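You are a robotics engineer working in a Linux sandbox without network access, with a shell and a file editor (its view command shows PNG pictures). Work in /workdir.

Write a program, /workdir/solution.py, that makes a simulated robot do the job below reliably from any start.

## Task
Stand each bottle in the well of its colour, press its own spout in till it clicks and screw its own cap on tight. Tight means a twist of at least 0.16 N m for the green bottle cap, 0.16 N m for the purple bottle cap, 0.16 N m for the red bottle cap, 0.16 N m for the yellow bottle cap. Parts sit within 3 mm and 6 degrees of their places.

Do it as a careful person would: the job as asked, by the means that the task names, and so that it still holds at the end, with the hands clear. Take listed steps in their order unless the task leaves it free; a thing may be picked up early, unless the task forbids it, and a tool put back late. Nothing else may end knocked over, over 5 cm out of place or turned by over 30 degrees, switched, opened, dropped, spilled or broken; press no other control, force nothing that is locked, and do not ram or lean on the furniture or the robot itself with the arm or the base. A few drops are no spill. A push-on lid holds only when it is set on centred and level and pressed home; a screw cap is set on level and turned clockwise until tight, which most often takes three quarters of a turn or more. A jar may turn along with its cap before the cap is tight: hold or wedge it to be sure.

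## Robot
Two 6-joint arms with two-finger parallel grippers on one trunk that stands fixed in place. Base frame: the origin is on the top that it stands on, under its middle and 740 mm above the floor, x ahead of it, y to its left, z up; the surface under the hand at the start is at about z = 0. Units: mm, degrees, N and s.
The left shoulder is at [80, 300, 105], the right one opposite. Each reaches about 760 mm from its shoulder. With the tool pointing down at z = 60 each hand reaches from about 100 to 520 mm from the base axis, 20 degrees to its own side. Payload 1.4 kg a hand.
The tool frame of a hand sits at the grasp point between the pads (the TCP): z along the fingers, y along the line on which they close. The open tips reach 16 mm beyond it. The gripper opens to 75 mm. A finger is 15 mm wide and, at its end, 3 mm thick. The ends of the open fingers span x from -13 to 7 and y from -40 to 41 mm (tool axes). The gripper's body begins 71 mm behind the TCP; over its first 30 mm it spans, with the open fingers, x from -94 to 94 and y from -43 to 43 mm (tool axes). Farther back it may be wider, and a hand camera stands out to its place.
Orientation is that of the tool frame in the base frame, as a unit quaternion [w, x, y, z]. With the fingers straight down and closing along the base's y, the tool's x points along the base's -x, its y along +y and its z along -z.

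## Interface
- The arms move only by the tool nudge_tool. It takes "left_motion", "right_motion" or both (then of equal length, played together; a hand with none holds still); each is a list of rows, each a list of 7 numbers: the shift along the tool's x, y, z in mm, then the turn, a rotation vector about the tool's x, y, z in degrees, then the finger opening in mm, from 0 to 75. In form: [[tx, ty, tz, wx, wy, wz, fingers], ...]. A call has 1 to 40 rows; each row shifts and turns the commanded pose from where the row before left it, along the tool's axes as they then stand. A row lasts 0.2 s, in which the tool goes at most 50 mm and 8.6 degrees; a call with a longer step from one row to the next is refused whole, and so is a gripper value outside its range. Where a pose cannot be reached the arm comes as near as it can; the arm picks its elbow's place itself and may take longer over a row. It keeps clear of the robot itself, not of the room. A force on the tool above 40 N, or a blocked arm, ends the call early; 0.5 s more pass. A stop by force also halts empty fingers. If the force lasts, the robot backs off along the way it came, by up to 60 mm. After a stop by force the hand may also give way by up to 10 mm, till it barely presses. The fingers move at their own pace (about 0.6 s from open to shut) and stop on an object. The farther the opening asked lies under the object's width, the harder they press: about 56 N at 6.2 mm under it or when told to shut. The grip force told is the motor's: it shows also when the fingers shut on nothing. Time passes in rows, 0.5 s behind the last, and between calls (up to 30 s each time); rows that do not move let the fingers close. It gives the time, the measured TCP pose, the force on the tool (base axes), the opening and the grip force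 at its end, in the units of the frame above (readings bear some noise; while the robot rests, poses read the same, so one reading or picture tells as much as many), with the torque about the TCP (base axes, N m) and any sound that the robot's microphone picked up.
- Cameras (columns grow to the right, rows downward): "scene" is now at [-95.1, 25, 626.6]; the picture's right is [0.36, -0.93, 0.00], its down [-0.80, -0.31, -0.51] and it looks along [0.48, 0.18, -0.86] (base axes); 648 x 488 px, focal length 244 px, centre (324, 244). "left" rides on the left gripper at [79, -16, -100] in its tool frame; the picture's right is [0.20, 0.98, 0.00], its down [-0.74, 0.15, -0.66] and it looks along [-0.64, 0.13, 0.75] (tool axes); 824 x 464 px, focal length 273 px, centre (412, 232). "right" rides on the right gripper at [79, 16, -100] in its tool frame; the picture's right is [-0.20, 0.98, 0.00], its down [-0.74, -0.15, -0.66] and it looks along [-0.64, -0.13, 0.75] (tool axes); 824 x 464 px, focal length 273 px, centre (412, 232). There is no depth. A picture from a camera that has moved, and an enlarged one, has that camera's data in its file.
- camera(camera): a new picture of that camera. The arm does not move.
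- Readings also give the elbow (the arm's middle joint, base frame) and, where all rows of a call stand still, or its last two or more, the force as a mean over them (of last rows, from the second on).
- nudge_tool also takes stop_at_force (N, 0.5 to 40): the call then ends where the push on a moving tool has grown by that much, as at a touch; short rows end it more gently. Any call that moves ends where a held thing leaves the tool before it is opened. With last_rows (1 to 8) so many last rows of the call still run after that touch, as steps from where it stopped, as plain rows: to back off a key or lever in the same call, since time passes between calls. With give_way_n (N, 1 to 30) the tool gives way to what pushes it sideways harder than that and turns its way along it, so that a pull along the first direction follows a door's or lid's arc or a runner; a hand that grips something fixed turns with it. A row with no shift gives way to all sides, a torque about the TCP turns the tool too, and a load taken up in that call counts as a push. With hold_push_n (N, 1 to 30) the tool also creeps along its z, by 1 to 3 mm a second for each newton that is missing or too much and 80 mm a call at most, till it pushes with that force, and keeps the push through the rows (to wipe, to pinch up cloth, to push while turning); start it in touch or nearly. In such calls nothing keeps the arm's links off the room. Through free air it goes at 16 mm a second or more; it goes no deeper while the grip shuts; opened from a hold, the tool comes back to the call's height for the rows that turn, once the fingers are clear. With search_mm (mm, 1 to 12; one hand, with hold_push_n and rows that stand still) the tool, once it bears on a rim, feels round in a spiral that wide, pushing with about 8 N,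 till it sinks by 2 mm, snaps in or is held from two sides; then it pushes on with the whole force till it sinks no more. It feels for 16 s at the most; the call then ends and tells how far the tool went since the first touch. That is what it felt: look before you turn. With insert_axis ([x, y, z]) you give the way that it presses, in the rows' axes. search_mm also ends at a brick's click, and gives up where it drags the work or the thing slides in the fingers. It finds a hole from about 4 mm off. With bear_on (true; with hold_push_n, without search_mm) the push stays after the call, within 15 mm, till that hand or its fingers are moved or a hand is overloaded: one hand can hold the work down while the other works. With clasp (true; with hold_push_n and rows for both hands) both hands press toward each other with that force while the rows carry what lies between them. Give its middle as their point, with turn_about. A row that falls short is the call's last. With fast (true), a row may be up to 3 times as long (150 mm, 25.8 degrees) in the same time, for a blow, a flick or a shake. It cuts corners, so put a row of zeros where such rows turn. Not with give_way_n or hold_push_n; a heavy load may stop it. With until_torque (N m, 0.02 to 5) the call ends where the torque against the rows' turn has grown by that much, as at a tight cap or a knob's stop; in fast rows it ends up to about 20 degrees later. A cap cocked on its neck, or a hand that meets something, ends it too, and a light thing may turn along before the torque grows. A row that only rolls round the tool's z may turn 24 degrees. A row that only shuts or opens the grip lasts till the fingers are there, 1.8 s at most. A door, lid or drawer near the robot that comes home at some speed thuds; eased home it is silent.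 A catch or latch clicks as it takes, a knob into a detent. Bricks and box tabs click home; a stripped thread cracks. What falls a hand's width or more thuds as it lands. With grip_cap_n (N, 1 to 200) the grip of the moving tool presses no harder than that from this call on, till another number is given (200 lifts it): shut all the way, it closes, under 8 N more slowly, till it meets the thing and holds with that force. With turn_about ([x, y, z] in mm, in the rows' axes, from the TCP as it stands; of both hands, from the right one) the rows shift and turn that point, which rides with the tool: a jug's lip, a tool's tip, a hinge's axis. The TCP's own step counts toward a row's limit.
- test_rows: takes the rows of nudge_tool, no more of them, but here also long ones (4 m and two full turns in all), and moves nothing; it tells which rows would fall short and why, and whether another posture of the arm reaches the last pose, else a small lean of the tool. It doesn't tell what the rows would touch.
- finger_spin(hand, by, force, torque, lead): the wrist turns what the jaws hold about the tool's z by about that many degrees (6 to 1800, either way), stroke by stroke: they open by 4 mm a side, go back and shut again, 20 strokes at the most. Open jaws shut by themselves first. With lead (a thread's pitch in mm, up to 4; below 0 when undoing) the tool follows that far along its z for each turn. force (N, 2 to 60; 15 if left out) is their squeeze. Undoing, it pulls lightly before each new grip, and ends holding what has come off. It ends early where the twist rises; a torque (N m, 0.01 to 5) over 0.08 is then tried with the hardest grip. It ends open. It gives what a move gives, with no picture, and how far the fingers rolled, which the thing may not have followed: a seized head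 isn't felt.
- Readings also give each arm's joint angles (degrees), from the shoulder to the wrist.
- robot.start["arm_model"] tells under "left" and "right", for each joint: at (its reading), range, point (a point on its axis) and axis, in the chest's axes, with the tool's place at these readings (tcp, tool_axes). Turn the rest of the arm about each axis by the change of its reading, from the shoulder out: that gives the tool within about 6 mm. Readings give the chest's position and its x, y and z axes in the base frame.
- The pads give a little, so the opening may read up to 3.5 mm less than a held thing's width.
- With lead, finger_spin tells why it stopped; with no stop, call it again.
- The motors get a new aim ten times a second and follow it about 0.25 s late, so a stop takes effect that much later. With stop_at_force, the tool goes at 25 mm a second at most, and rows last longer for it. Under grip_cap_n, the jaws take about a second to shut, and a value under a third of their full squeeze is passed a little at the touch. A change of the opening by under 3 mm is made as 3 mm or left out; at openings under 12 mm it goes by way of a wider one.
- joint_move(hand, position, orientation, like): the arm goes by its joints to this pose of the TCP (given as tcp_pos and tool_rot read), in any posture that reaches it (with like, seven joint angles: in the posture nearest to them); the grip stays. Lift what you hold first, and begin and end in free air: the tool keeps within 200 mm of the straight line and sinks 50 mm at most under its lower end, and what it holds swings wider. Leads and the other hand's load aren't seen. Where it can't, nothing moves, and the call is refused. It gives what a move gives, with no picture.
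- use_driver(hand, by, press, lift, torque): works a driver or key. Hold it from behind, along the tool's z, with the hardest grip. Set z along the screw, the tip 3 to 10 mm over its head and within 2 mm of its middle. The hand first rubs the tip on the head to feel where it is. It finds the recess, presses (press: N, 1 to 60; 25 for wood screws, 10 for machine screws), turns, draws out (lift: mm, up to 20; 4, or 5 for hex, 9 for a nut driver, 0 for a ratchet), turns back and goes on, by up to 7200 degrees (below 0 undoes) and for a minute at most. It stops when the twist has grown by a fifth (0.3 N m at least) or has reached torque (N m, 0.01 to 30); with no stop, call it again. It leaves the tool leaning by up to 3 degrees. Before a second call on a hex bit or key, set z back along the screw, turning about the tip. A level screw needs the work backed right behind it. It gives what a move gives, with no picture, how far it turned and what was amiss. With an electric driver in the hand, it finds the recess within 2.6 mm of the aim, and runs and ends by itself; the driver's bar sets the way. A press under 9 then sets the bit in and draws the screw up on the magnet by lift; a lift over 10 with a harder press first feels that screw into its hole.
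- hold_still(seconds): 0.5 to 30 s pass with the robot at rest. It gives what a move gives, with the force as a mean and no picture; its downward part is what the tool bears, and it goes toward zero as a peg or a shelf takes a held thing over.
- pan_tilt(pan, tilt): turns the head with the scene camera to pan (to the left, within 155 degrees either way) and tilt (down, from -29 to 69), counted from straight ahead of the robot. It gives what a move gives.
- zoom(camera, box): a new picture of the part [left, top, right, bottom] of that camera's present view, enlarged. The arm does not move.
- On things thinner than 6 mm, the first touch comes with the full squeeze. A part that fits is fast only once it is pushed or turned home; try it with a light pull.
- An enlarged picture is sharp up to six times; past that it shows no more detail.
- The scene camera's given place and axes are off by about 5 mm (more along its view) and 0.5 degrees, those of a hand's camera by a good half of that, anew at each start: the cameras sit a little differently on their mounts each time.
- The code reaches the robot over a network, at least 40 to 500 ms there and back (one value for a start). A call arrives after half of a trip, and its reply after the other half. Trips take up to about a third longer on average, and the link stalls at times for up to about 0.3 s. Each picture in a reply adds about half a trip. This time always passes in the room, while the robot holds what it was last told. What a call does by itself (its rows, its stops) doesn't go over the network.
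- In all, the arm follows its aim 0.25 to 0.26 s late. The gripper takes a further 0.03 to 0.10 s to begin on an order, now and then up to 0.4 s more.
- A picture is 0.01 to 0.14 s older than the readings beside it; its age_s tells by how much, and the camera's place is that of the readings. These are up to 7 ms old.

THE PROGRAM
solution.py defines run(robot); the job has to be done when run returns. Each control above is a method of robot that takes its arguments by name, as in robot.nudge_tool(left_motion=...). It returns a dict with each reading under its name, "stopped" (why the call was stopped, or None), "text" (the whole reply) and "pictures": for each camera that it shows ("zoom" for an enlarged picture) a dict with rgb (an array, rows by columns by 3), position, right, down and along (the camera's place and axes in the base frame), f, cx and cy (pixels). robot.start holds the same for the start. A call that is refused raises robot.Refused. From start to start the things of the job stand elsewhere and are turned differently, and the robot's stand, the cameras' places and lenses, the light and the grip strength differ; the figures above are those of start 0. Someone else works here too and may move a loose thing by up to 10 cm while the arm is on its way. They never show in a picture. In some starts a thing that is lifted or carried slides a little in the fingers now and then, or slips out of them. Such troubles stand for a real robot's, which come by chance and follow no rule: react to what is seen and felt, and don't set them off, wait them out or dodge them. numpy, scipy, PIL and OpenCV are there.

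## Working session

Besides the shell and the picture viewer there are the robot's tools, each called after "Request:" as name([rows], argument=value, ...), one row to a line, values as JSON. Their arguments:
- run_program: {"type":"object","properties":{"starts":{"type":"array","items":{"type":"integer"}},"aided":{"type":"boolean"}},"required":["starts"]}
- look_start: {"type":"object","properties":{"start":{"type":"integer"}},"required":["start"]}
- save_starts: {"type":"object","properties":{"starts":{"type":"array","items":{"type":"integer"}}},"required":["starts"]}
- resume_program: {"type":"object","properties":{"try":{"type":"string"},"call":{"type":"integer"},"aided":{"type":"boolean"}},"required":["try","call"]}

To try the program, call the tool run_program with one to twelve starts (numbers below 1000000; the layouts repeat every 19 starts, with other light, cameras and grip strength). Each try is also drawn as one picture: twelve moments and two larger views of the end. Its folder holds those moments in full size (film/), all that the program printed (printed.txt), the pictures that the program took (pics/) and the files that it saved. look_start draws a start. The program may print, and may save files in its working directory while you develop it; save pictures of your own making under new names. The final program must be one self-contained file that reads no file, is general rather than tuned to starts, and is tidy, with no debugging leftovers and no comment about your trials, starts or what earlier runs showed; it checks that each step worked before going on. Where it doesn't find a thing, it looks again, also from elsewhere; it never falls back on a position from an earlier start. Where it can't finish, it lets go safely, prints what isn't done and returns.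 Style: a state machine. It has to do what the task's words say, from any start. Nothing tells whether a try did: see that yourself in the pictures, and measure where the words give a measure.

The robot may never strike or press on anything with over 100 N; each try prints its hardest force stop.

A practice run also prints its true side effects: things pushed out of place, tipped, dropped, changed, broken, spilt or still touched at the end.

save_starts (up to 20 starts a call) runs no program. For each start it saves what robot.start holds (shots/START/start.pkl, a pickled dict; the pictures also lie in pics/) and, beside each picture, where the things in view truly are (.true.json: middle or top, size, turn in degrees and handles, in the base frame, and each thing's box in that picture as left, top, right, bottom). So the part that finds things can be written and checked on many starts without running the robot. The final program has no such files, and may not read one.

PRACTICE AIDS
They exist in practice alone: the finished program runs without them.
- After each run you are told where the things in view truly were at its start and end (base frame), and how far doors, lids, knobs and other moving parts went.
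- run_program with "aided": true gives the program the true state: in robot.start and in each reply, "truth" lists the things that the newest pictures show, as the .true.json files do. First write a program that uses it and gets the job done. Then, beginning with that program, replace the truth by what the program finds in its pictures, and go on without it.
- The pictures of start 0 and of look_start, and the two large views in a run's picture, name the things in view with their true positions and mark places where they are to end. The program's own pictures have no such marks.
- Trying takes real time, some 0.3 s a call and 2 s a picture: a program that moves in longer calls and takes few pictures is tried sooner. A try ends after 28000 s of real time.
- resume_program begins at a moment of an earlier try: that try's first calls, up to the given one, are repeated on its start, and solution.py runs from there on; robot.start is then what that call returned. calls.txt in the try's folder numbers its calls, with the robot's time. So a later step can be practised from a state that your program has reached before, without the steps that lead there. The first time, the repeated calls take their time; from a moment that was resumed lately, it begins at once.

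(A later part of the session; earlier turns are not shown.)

```bash
cd /workdir; ls; ls runs | tail -20; wc -l src/*.py; cat src/70_job.py
```

```text
build.py
data
dev
pics
runs
shots
solution.py
src
start0
v
036_start80
036_start99
037_start103
037_start111
037_start114
037_start116
037_start118
037_start119
037_start121
037_start123
037_start125
037_start128
037_start129
037_start131
038_start0
038_start10
038_start12
038_start13
038_start3
038_start6
   109 src/10_geometry.py
   140 src/20_things.py
   319 src/30_vision.py
   208 src/40_world.py
   248 src/50_arm.py
   440 src/60_planner.py
   508 src/70_job.py
  1972 total


# ---------------------------------------------------------------- the job

SCENE_DOUBT = np.diag([4, 4, 7, 0.5, 0.5, 0.5])**2
GRIPPED = np.array([2, 0.5, 2, 1, 1.5, 1])
SLID = np.array([4, 0.6, 4, 2, 8, 2])
SWINGS_IN_HAND = np.vstack([turn(Y, range(-60, 61, 20)), turn(Z, (-24, -12, 12, 24))])
PADS, MOST_SLIDE = np.array([1, 0, 8]), 17                      # slid farther, a part would have left the pads
PECKS = (0, -2.5, 2.5, 0, -4.5, 4.5, -1.5, 1.5, -6.5)           # a camera judges distance least well
PRESS_FORCES = (14, 19, 24, 29, 34)
FULL_GRIP = 200                 # N; as hard as the fingers can
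LIGHT_GRIP = 4                  # N; lifted with this, a part tilts square instead of jamming on the table
SCREW_GRIP = 30                 # N; with this the fingers slip before the thread can come to harm
SNUG, TIGHT = 0.09, 0.28        # N m beyond what a loose cap takes; the job asks for 0.16
NEAR_SIGHT = 330.0              # beyond this the head's camera places a part better than a hand's
MOST_TROUBLES = 40


class Job:
    """A state machine: each state is a method that returns the next state."""

    def __init__(self, robot):
        self.robot = robot
        self.world = World()
        self.arms = [Arm(robot, side) for side in ('left', 'right')]
        self.planner = Planner(self.world, self.arms)
        self.head = camera_pose(robot.start['pictures']['scene'])
        self.head_mount = np.eye(4)                             # how far its camera is from that
        self.white = white_of(robot.start['pictures']['scene']['rgb'])
        self.move = None                                        # what a hand is busy with
        self.part = None                                        # set on its bottle, and not yet fast
        self.spin = np.eye(4)                                   # how the held part is to be turned
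        self.troubles = 0

    def run(self):
        state = self.fold
        while state:
            state = self.step(state)

    def step(self, state):
        try:
            return state()
        except Exception as trouble:
            print(f'{state.__name__}: {trouble}')
            self.troubles += 1
            return self.recover if self.troubles < MOST_TROUBLES + 8 else self.report

    # ------------------------------------------------------------ looking and travelling

    def scene_view(self, picture):
        view = View(picture, self.white, camera_pose(picture) @ self.head_mount)
        for arm in self.arms:
            boxes = [apply(at, grid(*np.outer(half, [-1, 1]))) for at, half, _ in arm.solids(arm.q)]
            view.wipe(view.labels, [(boxes, DARK | PLAIN)], np.eye(4), 10)
        return view

    def scan(self):
        """Searches all that the head's camera sees, in nine enlarged parts."""
        width, height = self.robot.start['pictures']['scene']['rgb'].shape[1::-1]
        boxes = [[left, top, left + width // 3, top + height // 3 + 1]
                 for top in (0, height // 3, height - height // 3 - 1) for left in range(0, width, width // 3)]
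        view = self.scene_view(stitch([self.robot.zoom(camera='scene', box=box)['pictures']['zoom'] for box in boxes]))
        first = self.world.rack.pose is None
        self.world.find_fixtures(view)
        if self.world.rack.pose is not None:
            if not first:
                view.pose = self.world.sight(view, SCENE_DOUBT).camera
            self.world.update(view)
            if first:
                self.head_mount = inv(view.pose) @ self.world.sight(view, SCENE_DOUBT, np.inf, LEVEL).camera

    def lookouts(self, arm, points, count, least_dip=38):
        """Postures to look from; they keep above any bottle that may stand there unseen."""
        unseen = any(thing.kind == 'bottle' for thing in self.world.missing())
        return lookouts(self.planner.space(arm), points, NECK_TOP + 15 if unseen else 35, count, least_dip)

    def vantages(self):
        """Looks from one place after another: from the hands, past the arms, with the head turned."""
        for arm in self.planner.able:
            points = apply(self.world.rack.pose, grid([-420, -210, 0, 210, 420], [-190, 0, 190], [0]))
            nearer = points[points[:, Y] * arm.sign > -60]
            for point in sorted(nearer, key=lambda point: norm(point - arm.base[:3, 3])):
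                postures = self.lookouts(arm, [point], 1500)
                if len(postures):
                    self.travel(arm, min(postures, key=lambda q: norm(q - arm.q)))
                    yield self.look(arm)
            self.park(arm)
        for arm in self.arms:
            self.travel(arm, arm.first_q)
        yield self.scan()
        pan, pitch = self.robot.start['head pan, tilt']
        for arm, aside in zip(self.arms, (45, -45)):
            self.park(arm)
            self.robot.pan_tilt(pan=pan + aside, tilt=pitch)
            self.scan()
            self.robot.pan_tilt(pan=pan, tilt=pitch)
            yield

    def glance(self):
        """Checks with the head's camera that the loose parts are still where they were."""
        points = [thing.middle for thing in self.world.things()]
        view = self.scene_view(take_picture(self.robot, 'scene', self.head, points, 110))
        view.pose = self.world.sight(view, SCENE_DOUBT / 9).camera
        self.world.update(view)

    def look(self, arm, points=None, margin=0.0, doubted=None):
        """Takes a picture from the hand, and learns from it where the hand and the parts are."""
        arm.forget_posture()
        view = arm.view(points, margin)
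        if all(part.held is None for part in self.world.parts.values()):
            self.world.update(view, doubted, NEAR_SIGHT)
        fit = self.world.sight(view, arm.camera_doubt(arm.q)[1], NEAR_SIGHT)
        arm.learn(fit)
        view.pose = fit.camera
        return view

    def travel(self, arm, goal, load=None, gaps=(25, 14, 8, 3)):
        space = self.planner.space(arm, load=load, now=True)
        for gap in gaps:
            path = space.route(goal, arm.width if load else max(arm.width, arm.opening), gap)
            if path is not None:
                return arm.follow(path)
        raise Trouble(f'the {arm.side} arm has no free way')

    def park(self, arm):
        arm.parking = self.planner.parking(arm)
        if not arm.parked:
            self.travel(arm, arm.parking)

    # ------------------------------------------------------------ states

    def fold(self):
        """Draws both arms back, out of the head camera's view."""
        for arm in self.arms:
            arm.follow([np.append(arm.q[0], FOLDED[1:]), arm.parking])
        return self.survey

    def survey(self):
        self.scan()
        return self.choose if all(thing.colour for thing in self.world.missing()) else self.search

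    def search(self):
        self.move = None
        for thing in self.world.missing():
            thing.searches += bool(self.planner.able) or not thing.colour
        for _ in self.vantages():
            if not self.world.missing():
                break
        return self.choose

    def choose(self):
        """Draws the arms back, looks over the table and decides what comes next."""
        self.move = None
        for arm in self.arms:
            self.park(arm)
        parts = self.world.due()
        if not parts or self.troubles >= MOST_TROUBLES:
            return self.report
        if self.world.rack.pose is None:
            return self.search if self.world.rack.searches < 2 else self.report
        self.glance()
        if any(not arm.calibrated and arm.calibrations < 2 for arm in self.arms):
            return self.calibrate
        if not self.planner.able:
            return self.report
        if any(thing.searches < (3 if thing in parts else 1) for thing in self.world.missing()):
            return self.search
        parts = [part for part in parts if part.pose is not None]
        for part in parts:
            if part.placed:
                part.tries += 1
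                self.part = part
                return self.press if part.kind == 'spout' else self.screw
        self.move = self.planner.choose(parts)
        if not self.move:
            for part in parts:
                part.tries += 2
                part.forget()
            raise Trouble('no way to take the ' + ' or the '.join(part.name for part in parts))
        self.move.part.tries += 1
        return self.approach

    def calibrate(self):
        """Looks at the rack from several postures, to learn an arm's errors."""
        arm = min((arm for arm in self.arms if not arm.calibrated), key=lambda arm: arm.calibrations)
        arm.calibrations += 1
        rack = self.world.rack
        postures = self.lookouts(arm, apply(rack.pose, grid([-60, 0, 60], [0], [20])), 8000)
        learnt = 0
        for choice in np.array_split(postures, 10) if len(postures) >= 10 else ():
            best = max(choice[:30], key=lambda q: np.linalg.slogdet(arm.camera_doubt(q)[1])[1] * bool(learnt)
                       - norm(q - arm.q) / 100)
            self.travel(arm, best, gaps=(30, 20))
            if not arm.mount_known:
                arm.find_mount()
            arm.forget_posture()
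            view, doubt = arm.view(apply(rack.pose, rack.shape.pieces[0]), 60), arm.camera_doubt(arm.q)[1]
            first = likely_step(view, [thing for thing in self.world.things() if thing is not self.world.leaflet], doubt)
            fit = Fit(view, [(rack, rack.pose, FIXED)], doubt, (6, 4, 3, 2, 1, 1), first)
            if arm.mount_known and fit.agreement[0] > 0.35:
                arm.learn(fit)
                learnt += 1
                view.pose = fit.camera
                self.world.update(view, within=NEAR_SIGHT)
                if learnt == 6:
                    arm.calibrated = True
                    return self.choose
        raise Trouble(f'the {arm.side} camera does not make out the rack')

    def replan(self):
        """Plans the move again with what the hand has seen. Gives how far its tool turned, if it still works."""
        old = self.move
        self.move = None if old.part.pose is None else self.planner.revised(old)
        return self.move and norm(untwist(inv(old.tool) @ self.move.tool)[3:])

    def approach(self):
        """Goes above the part and looks at it, first from farther off."""
        arm, part = self.move.arm, self.move.part
        arm.grip(OPEN)
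        far = np.vstack([arm.joints(raised(self.move.tool, np.array([90, 75, 60]), back)) for back in (0.5, 1, 1.5)])
        far = far[(self.planner.space(arm).gaps(far, OPEN) > 10) & (far[:, 2] > STRETCHED) & arm.sees(far, part.middle)]
        if not len(far):
            far = self.lookouts(arm, [part.middle], 12000, 20)
            far = far[np.argsort(norm((far - arm.joints(self.move.tool)) * JOINT_TRAVEL))]
        if len(far):
            self.travel(arm, far[0])
            self.look(arm, doubted=part)
            if self.replan() is None:
                return self.choose
        for _ in range(3):
            arm.grip(self.move.opening)
            self.travel(arm, arm.joints(raised(self.move.tool, RISES[-1], 0.5)))
            self.look(arm, part.middle, part.shape.height / 2 + 35, doubted=part)
            turned = self.replan()
            if turned is None:
                return self.choose
            if turned < 8:
                return self.grasp
        raise Trouble(f'the {part.name} keeps moving')

    def grasp(self):
        arm, part, tool, hold = self.move.arm, self.move.part, self.move.tool, self.move.hold
        arm.grip(self.move.opening)
        for rise, tolerance in ((RISES[-1], 1.5), (RISES[-2], 0.8), (5, 1.0), (0, 1.0)):
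            arm.slide(raised(tool, rise, 0.5))
            arm.settle(raised(tool, rise, 0.5), tolerance, 4)
        arm.grip(0, grip_cap_n=LIGHT_GRIP if hold.roll else FULL_GRIP)
        held = shift(*(inv(arm.pose) @ tool)[:3, 3] * [1, 0, 1]) @ hold.held
        if hold.roll:
            arm.slide(raised(tool, RISES[-2], 0.5))
            arm.grip(0, grip_cap_n=FULL_GRIP)
        if not -4 < arm.width - hold.width < 2.5:
            raise Trouble(f'the fingers closed to {arm.width} mm on the {part.name}')
        part.held = held
        arm.slide(raised(tool, RISES[-1], 0.5))
        self.feel(arm, part, first=True)
        return self.carry

    def holding(self):
        return self.move.part.held is not None and self.move.arm.width > self.move.hold.width - 6

    def check_grip(self):
        if not self.holding():
            raise Trouble(f'the {self.move.part.name} has slipped out')

    def feel(self, arm, part, first=False):
        """Finds how the part sits in the fingers, taking it to have slid only if that shows clearly.

        Seen end on, its sides mirror the room, and its distance from the camera always shows only faintly.
        """
        self.check_grip()
        view = arm.view(apply(arm.pose @ part.held, np.vstack(part.shape.pieces)), 12)
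        part.pose = arm.pose @ part.held
        self.world.mask_nearer(view, part)
        view.pose = arm.mount
        line = apply(part.held, part.shape.middle) - arm.mount[:3, 3]
        line /= norm(line)
        fits = [Fit(view, [(part, part.held, GRIPPED)], reaches=(2, 1.5, 1, 0.6))]
        for along in (0, -7, 7) if abs(line @ part.held[:3, Z]) < 0.8 else ():
            fits.append(Fit(view, [(part, part.held @ shift(z=along), SLID)], reaches=(5, 3, 2, 1, 0.6)))
        plain = max(fit.agreement[0] for fit in fits)
        if plain < (0.5 if part.kind == 'bottle' else 0.22):
            swung = [Fit(view, [(part, swing @ part.held @ shift(z=along), SLID)], reaches=(5, 3, 2, 1, 0.6))
                     for swing in SWINGS_IN_HAND for along in (0, -7, 7)]
            fits += [fit for fit in swung if fit.agreement[0] > max(0.45, plain + 0.2)]
        fits[1:] = [fit for fit in fits[1:] if norm(apply(fit.poses[0] @ inv(part.held), PADS) - PADS) < MOST_SLIDE]
        best = max(fits, key=lambda fit: fit.agreement[0] + 0.13 * (fit is fits[0]))
        if best.agreement[0] > 0.2:
            farther = line * (line @ apply(best.poses[0] - part.held, part.shape.middle))
            doubt = 0 if best is not fits[0] else 0.5 if first else 1
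            part.held = shift(*-doubt * farther) @ best.poses[0]
        part.pose = arm.pose @ part.held

    def carry(self):
        move, arm, part = self.move, self.move.arm, self.move.part
        hold = Hold(move.hold.width, inv(part.held), move.hold.spins)
        goal, rise = self.world.seat(part), WAY_IN[part.kind] + 12
        costs, openings = self.planner.seat_costs(arm, part, [hold])
        if move.goal is not None or move.troubles or np.isinf(costs.min()):
            move.goal, move.drop = self.planner.unloading(move, hold)
            goal, rise = shift(z=move.drop) @ move.goal, 25
            costs, openings = hold_costs(self.planner.space(arm), goal, [hold])
        self.spin = turn(Z, hold.spins[costs.argmin()])
        move.opening = openings.flat[costs.argmin()] or move.opening
        self.travel(arm, arm.joints(shift(z=rise) @ goal @ self.spin @ inv(part.held)), part)
        return self.fit if move.goal is None else self.lay_down

    def let_go(self):
        arm, part = self.move.arm, self.move.part
        self.check_grip()
        arm.relax()
        part.pose, part.held = arm.pose @ part.held, None
        arm.grip(self.move.opening)
        arm.lift()

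    def lay_down(self):
        arm, part = self.move.arm, self.move.part
        self.feel(arm, part)
        tool = shift(z=self.move.drop) @ self.move.goal @ self.spin @ inv(part.held)
        for rise in (6, -1):
            arm.slide(shift(z=rise) @ tool)
            arm.settle(shift(z=rise) @ tool, 1.2, 3)
        self.let_go()
        part.pose = self.move.goal @ self.spin
        self.look(arm, doubted=part)
        return self.choose

    def over_seat(self, rise, ahead=0.0, aside=0.0):
        """The tool's pose with the held part above its place; `ahead` is along the camera's view."""
        part = self.move.part
        pose = shift(z=rise) @ self.world.seat(part) @ self.spin @ inv(part.held)
        across = pose[:3, Y] * [1, 1, 0]
        return shift(*(np.multiply.outer(ahead, np.cross(across, [0, 0, 1])) + np.multiply.outer(aside, across)).T) @ pose

    def lower(self, ahead):
        """Lowers the held part, with a wiggle wherever it is held up. Says whether it got home."""
        arm, home = self.move.arm, HOME[self.move.part.kind]

        def height():
            return (arm.pose - self.over_seat(0))[Z, 3]

        for _ in range(7):
            goal = max(height() - 12, -5)
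            arm.slide(self.over_seat(goal, ahead), 3)
            before = height()
            print('  in', ahead, goal, (arm.pose - self.over_seat(0))[:3, 3].round(1), arm.reply[arm.side + '_force'])
            if before > goal + 4 and before > home:
                angle, size = np.arange(30) * np.pi / 3.5, 6 * np.sin(np.linspace(0.3, 3.1, 30))
                path = self.over_seat(before - 4, ahead + size * np.sin(angle), size * np.cos(angle))
                arm.move(arm.joints(path) + arm.bias + arm.lead_for(arm.q, [0, 0, -0.7]))
                print('  wiggled', (arm.pose - self.over_seat(0))[:3, 3].round(1), arm.reply[arm.side + '_force'])
            if height() <= 4 or height() > max(before - 2.5, goal + 4):
                break
        return height() <= home

    def fit(self):
        """Sets the held part in its place, trying a little nearer and farther if need be."""
        arm, part = self.move.arm, self.move.part
        hover = WAY_IN[part.kind] + 4
        for each in self.arms:
            each.heard = ''
        for attempt, ahead in enumerate(PECKS):
            for rise in (hover + 6, hover) if attempt % 3 == 0 else ():
                arm.slide(self.over_seat(rise))
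                arm.settle(self.over_seat(rise), 1.5, 3)
                self.look(arm)
                if rise > hover:
                    self.feel(arm, part)
            arm.slide(self.over_seat(hover, ahead))
            arm.settle(self.over_seat(hover, ahead), 0.6, 4)
            if self.lower(ahead):
                break
        else:
            raise Trouble(f'the {part.name} does not go in')
        arm.slide(self.over_seat(-6, ahead), 3)
        print('  home', (arm.pose - self.over_seat(0))[:3, 3].round(1), arm.reply[arm.side + '_force'])
        self.let_go()
        self.world.place(part, self.spin)
        self.inspect(arm, part)
        self.part, part.done = part, part.kind == 'bottle'
        return {'bottle': self.choose, 'spout': self.press, 'cap': self.screw}[part.kind]

    def inspect(self, arm, part):
        """Checks that a part is at its place, and gives its height above where it is to end."""
        view = self.look(arm, part.middle, 70)
        self.world.mask_nearer(view, part)
        fit = Fit(view, [(part, part.pose, ON_BOTTLE)], reaches=(6, 4, 2, 1, 0.6))
        met, bare = probe_shares(view, view.labels, part, fit.poses[0])
        height = (fit.poses[0] - self.world.seat(part))[Z, 3] + RESTS_AT[part.kind] - ENDS_AT[part.kind]
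        print('  inspect', part.name, round(met, 2), round(bare, 2), round(fit.agreement[0], 2), round(height, 1))
        if met < 0.2 < bare or fit.agreement[0] < 0.15 and bare > 0.3:
            part.forget()
            raise Trouble(f'the {part.name} is not at its place')
        return height

    def come_over(self, move):
        """Brings the hand over a part that sits at its place, and gives the tool's pose on it."""
        if not move:
            raise Trouble(f'the {self.part.name} is out of reach from above')
        self.move, arm, part = move, move.arm, move.part
        on_part = inv(part.pose) @ move.tool
        self.park(self.planner.other(arm))
        arm.grip(move.opening)
        self.travel(arm, arm.joints(shift(z=22) @ move.tool))
        self.look(arm)
        self.inspect(arm, part)
        return part.pose @ on_part

    def press(self):
        """Presses on the spout's flange with the fingertips, harder each time, till it clicks."""
        tool = self.come_over(self.planner.pressing(self.part))
        arm, spout = self.move.arm, self.part
        for rise in (16, 4):
            arm.slide(shift(z=rise) @ tool)
            arm.settle(shift(z=rise) @ tool, 0.7)
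        arm.slide(shift(z=-2) @ tool, 3)
        q = arm.q
        for force in PRESS_FORCES:
            if not arm.command(arm.rows_through([q + arm.lead_for(q, [0, 0, -force])] * 3, 12)) or 'snap' in arm.heard:
                break
        print('  press', force, arm.reply[arm.side + '_mean force'], (arm.pose - tool)[:3, 3])
        arm.relax()
        arm.lift()
        spout.done = any('snap' in each.heard for each in self.arms)
        self.inspect(arm, spout)
        if not spout.done:
            raise Trouble(f'the {spout.name} did not click')
        return self.choose

    def screw(self):
        """Turns the cap in strokes; once it feels snug, in small steps until the twist shows it tight."""
        tool = self.come_over(self.planner.screwing(self.part))
        arm, cap, stroke = self.move.arm, self.part, self.move.stroke
        arm.slide(tool)
        arm.settle(tool, 1, 3)
        on_cap, bias, twists = inv(cap.pose) @ tool, arm.bias, [0.05]

        def angle_now():
            return np.degrees(np.arctan2(*(inv(cap.pose) @ arm.pose @ inv(on_cap))[X, [Y, X]]))

        def swing(end, sink, opening, **options):
            start = (angle_now() + 90) % 360 - 90
            angles = np.concatenate([np.linspace(start, end, int(abs(end - start) / 7) + 2), [end] * 3])
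            return arm.command(arm.joints(cap.pose @ turn(Z, -angles) @ shift(z=-sink) @ on_cap) + bias, opening, **options)

        snug, twist_felt, turned = False, 0.0, 0
        while turned < 1800 and twist_felt < TIGHT:
            sink = min(PITCH * turned / 360, RESTS_AT['cap'] - ENDS_AT['cap'] - 2)
            swing(0, sink, self.move.opening)
            arm.grip(0, grip_cap_n=SCREW_GRIP)
            if arm.width < self.move.hold.width - 5:
                cap.forget()
                raise Trouble(f'the fingers missed the {cap.name}')
            loose = np.clip(np.median(twists), 0.03, 0.1)
            for angle in range(5, min(stroke, 60) + 1, 5) if snug else ():
                swing(angle, sink + 3, 0)
                twist_felt = arm.twist_about(cap.middle) - loose
                print('  step', angle, round(twist_felt, 2))
                if twist_felt >= TIGHT:
                    break
            else:
                snug = not swing(stroke, sink + 3, 0, until_torque=0.2)
                if not snug:
                    twists.append(arm.twist_about(cap.middle))
                    snug = twists[-1] - loose > SNUG
            turned += stroke
            print('  twist', turned, round(angle_now()), round(twists[-1], 2), arm.width, snug)
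            arm.grip(self.move.opening)
        arm.lift()
        cap.pose = self.world.seat(cap) @ shift(z=-5)
        height = self.inspect(arm, cap)
        if twist_felt < TIGHT or height > 3:
            raise Trouble(f'the {cap.name} is not home: {height:.0f} mm high, {twist_felt:.2f} N m')
        cap.done = True
        return self.choose

    def recover(self):
        """After a step that went wrong: lifts the hand clear. What it still holds is laid down, or else put back."""
        if not self.move:
            return self.choose
        move, arm, part = self.move, self.move.arm, self.move.part
        move.troubles += 1
        self.planner.failed.append(move)
        if self.holding() and move.troubles < 3:
            if move.troubles == 1:
                arm.lift()
            else:
                move.goal = None
            return self.carry
        if self.holding() and move.troubles == 3:
            self.travel(arm, arm.joints(raised(move.tool, RISES[-1], 0.5)), part)
            arm.slide(move.tool)
        if part.held is not None:
            part.forget()
        self.move = None
        arm.grip(min(max(arm.width + 8, move.opening), OPEN))
        arm.lift()
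        self.look(arm)
        return self.choose

    def report(self):
        left = [part.name for part in self.world.parts.values() if not part.done]
        print('Not done: ' + ', '.join(left) if left else 'All bottles stand in their wells, with spouts in and caps tight.')


def run(robot):
    Job(robot).run()
```

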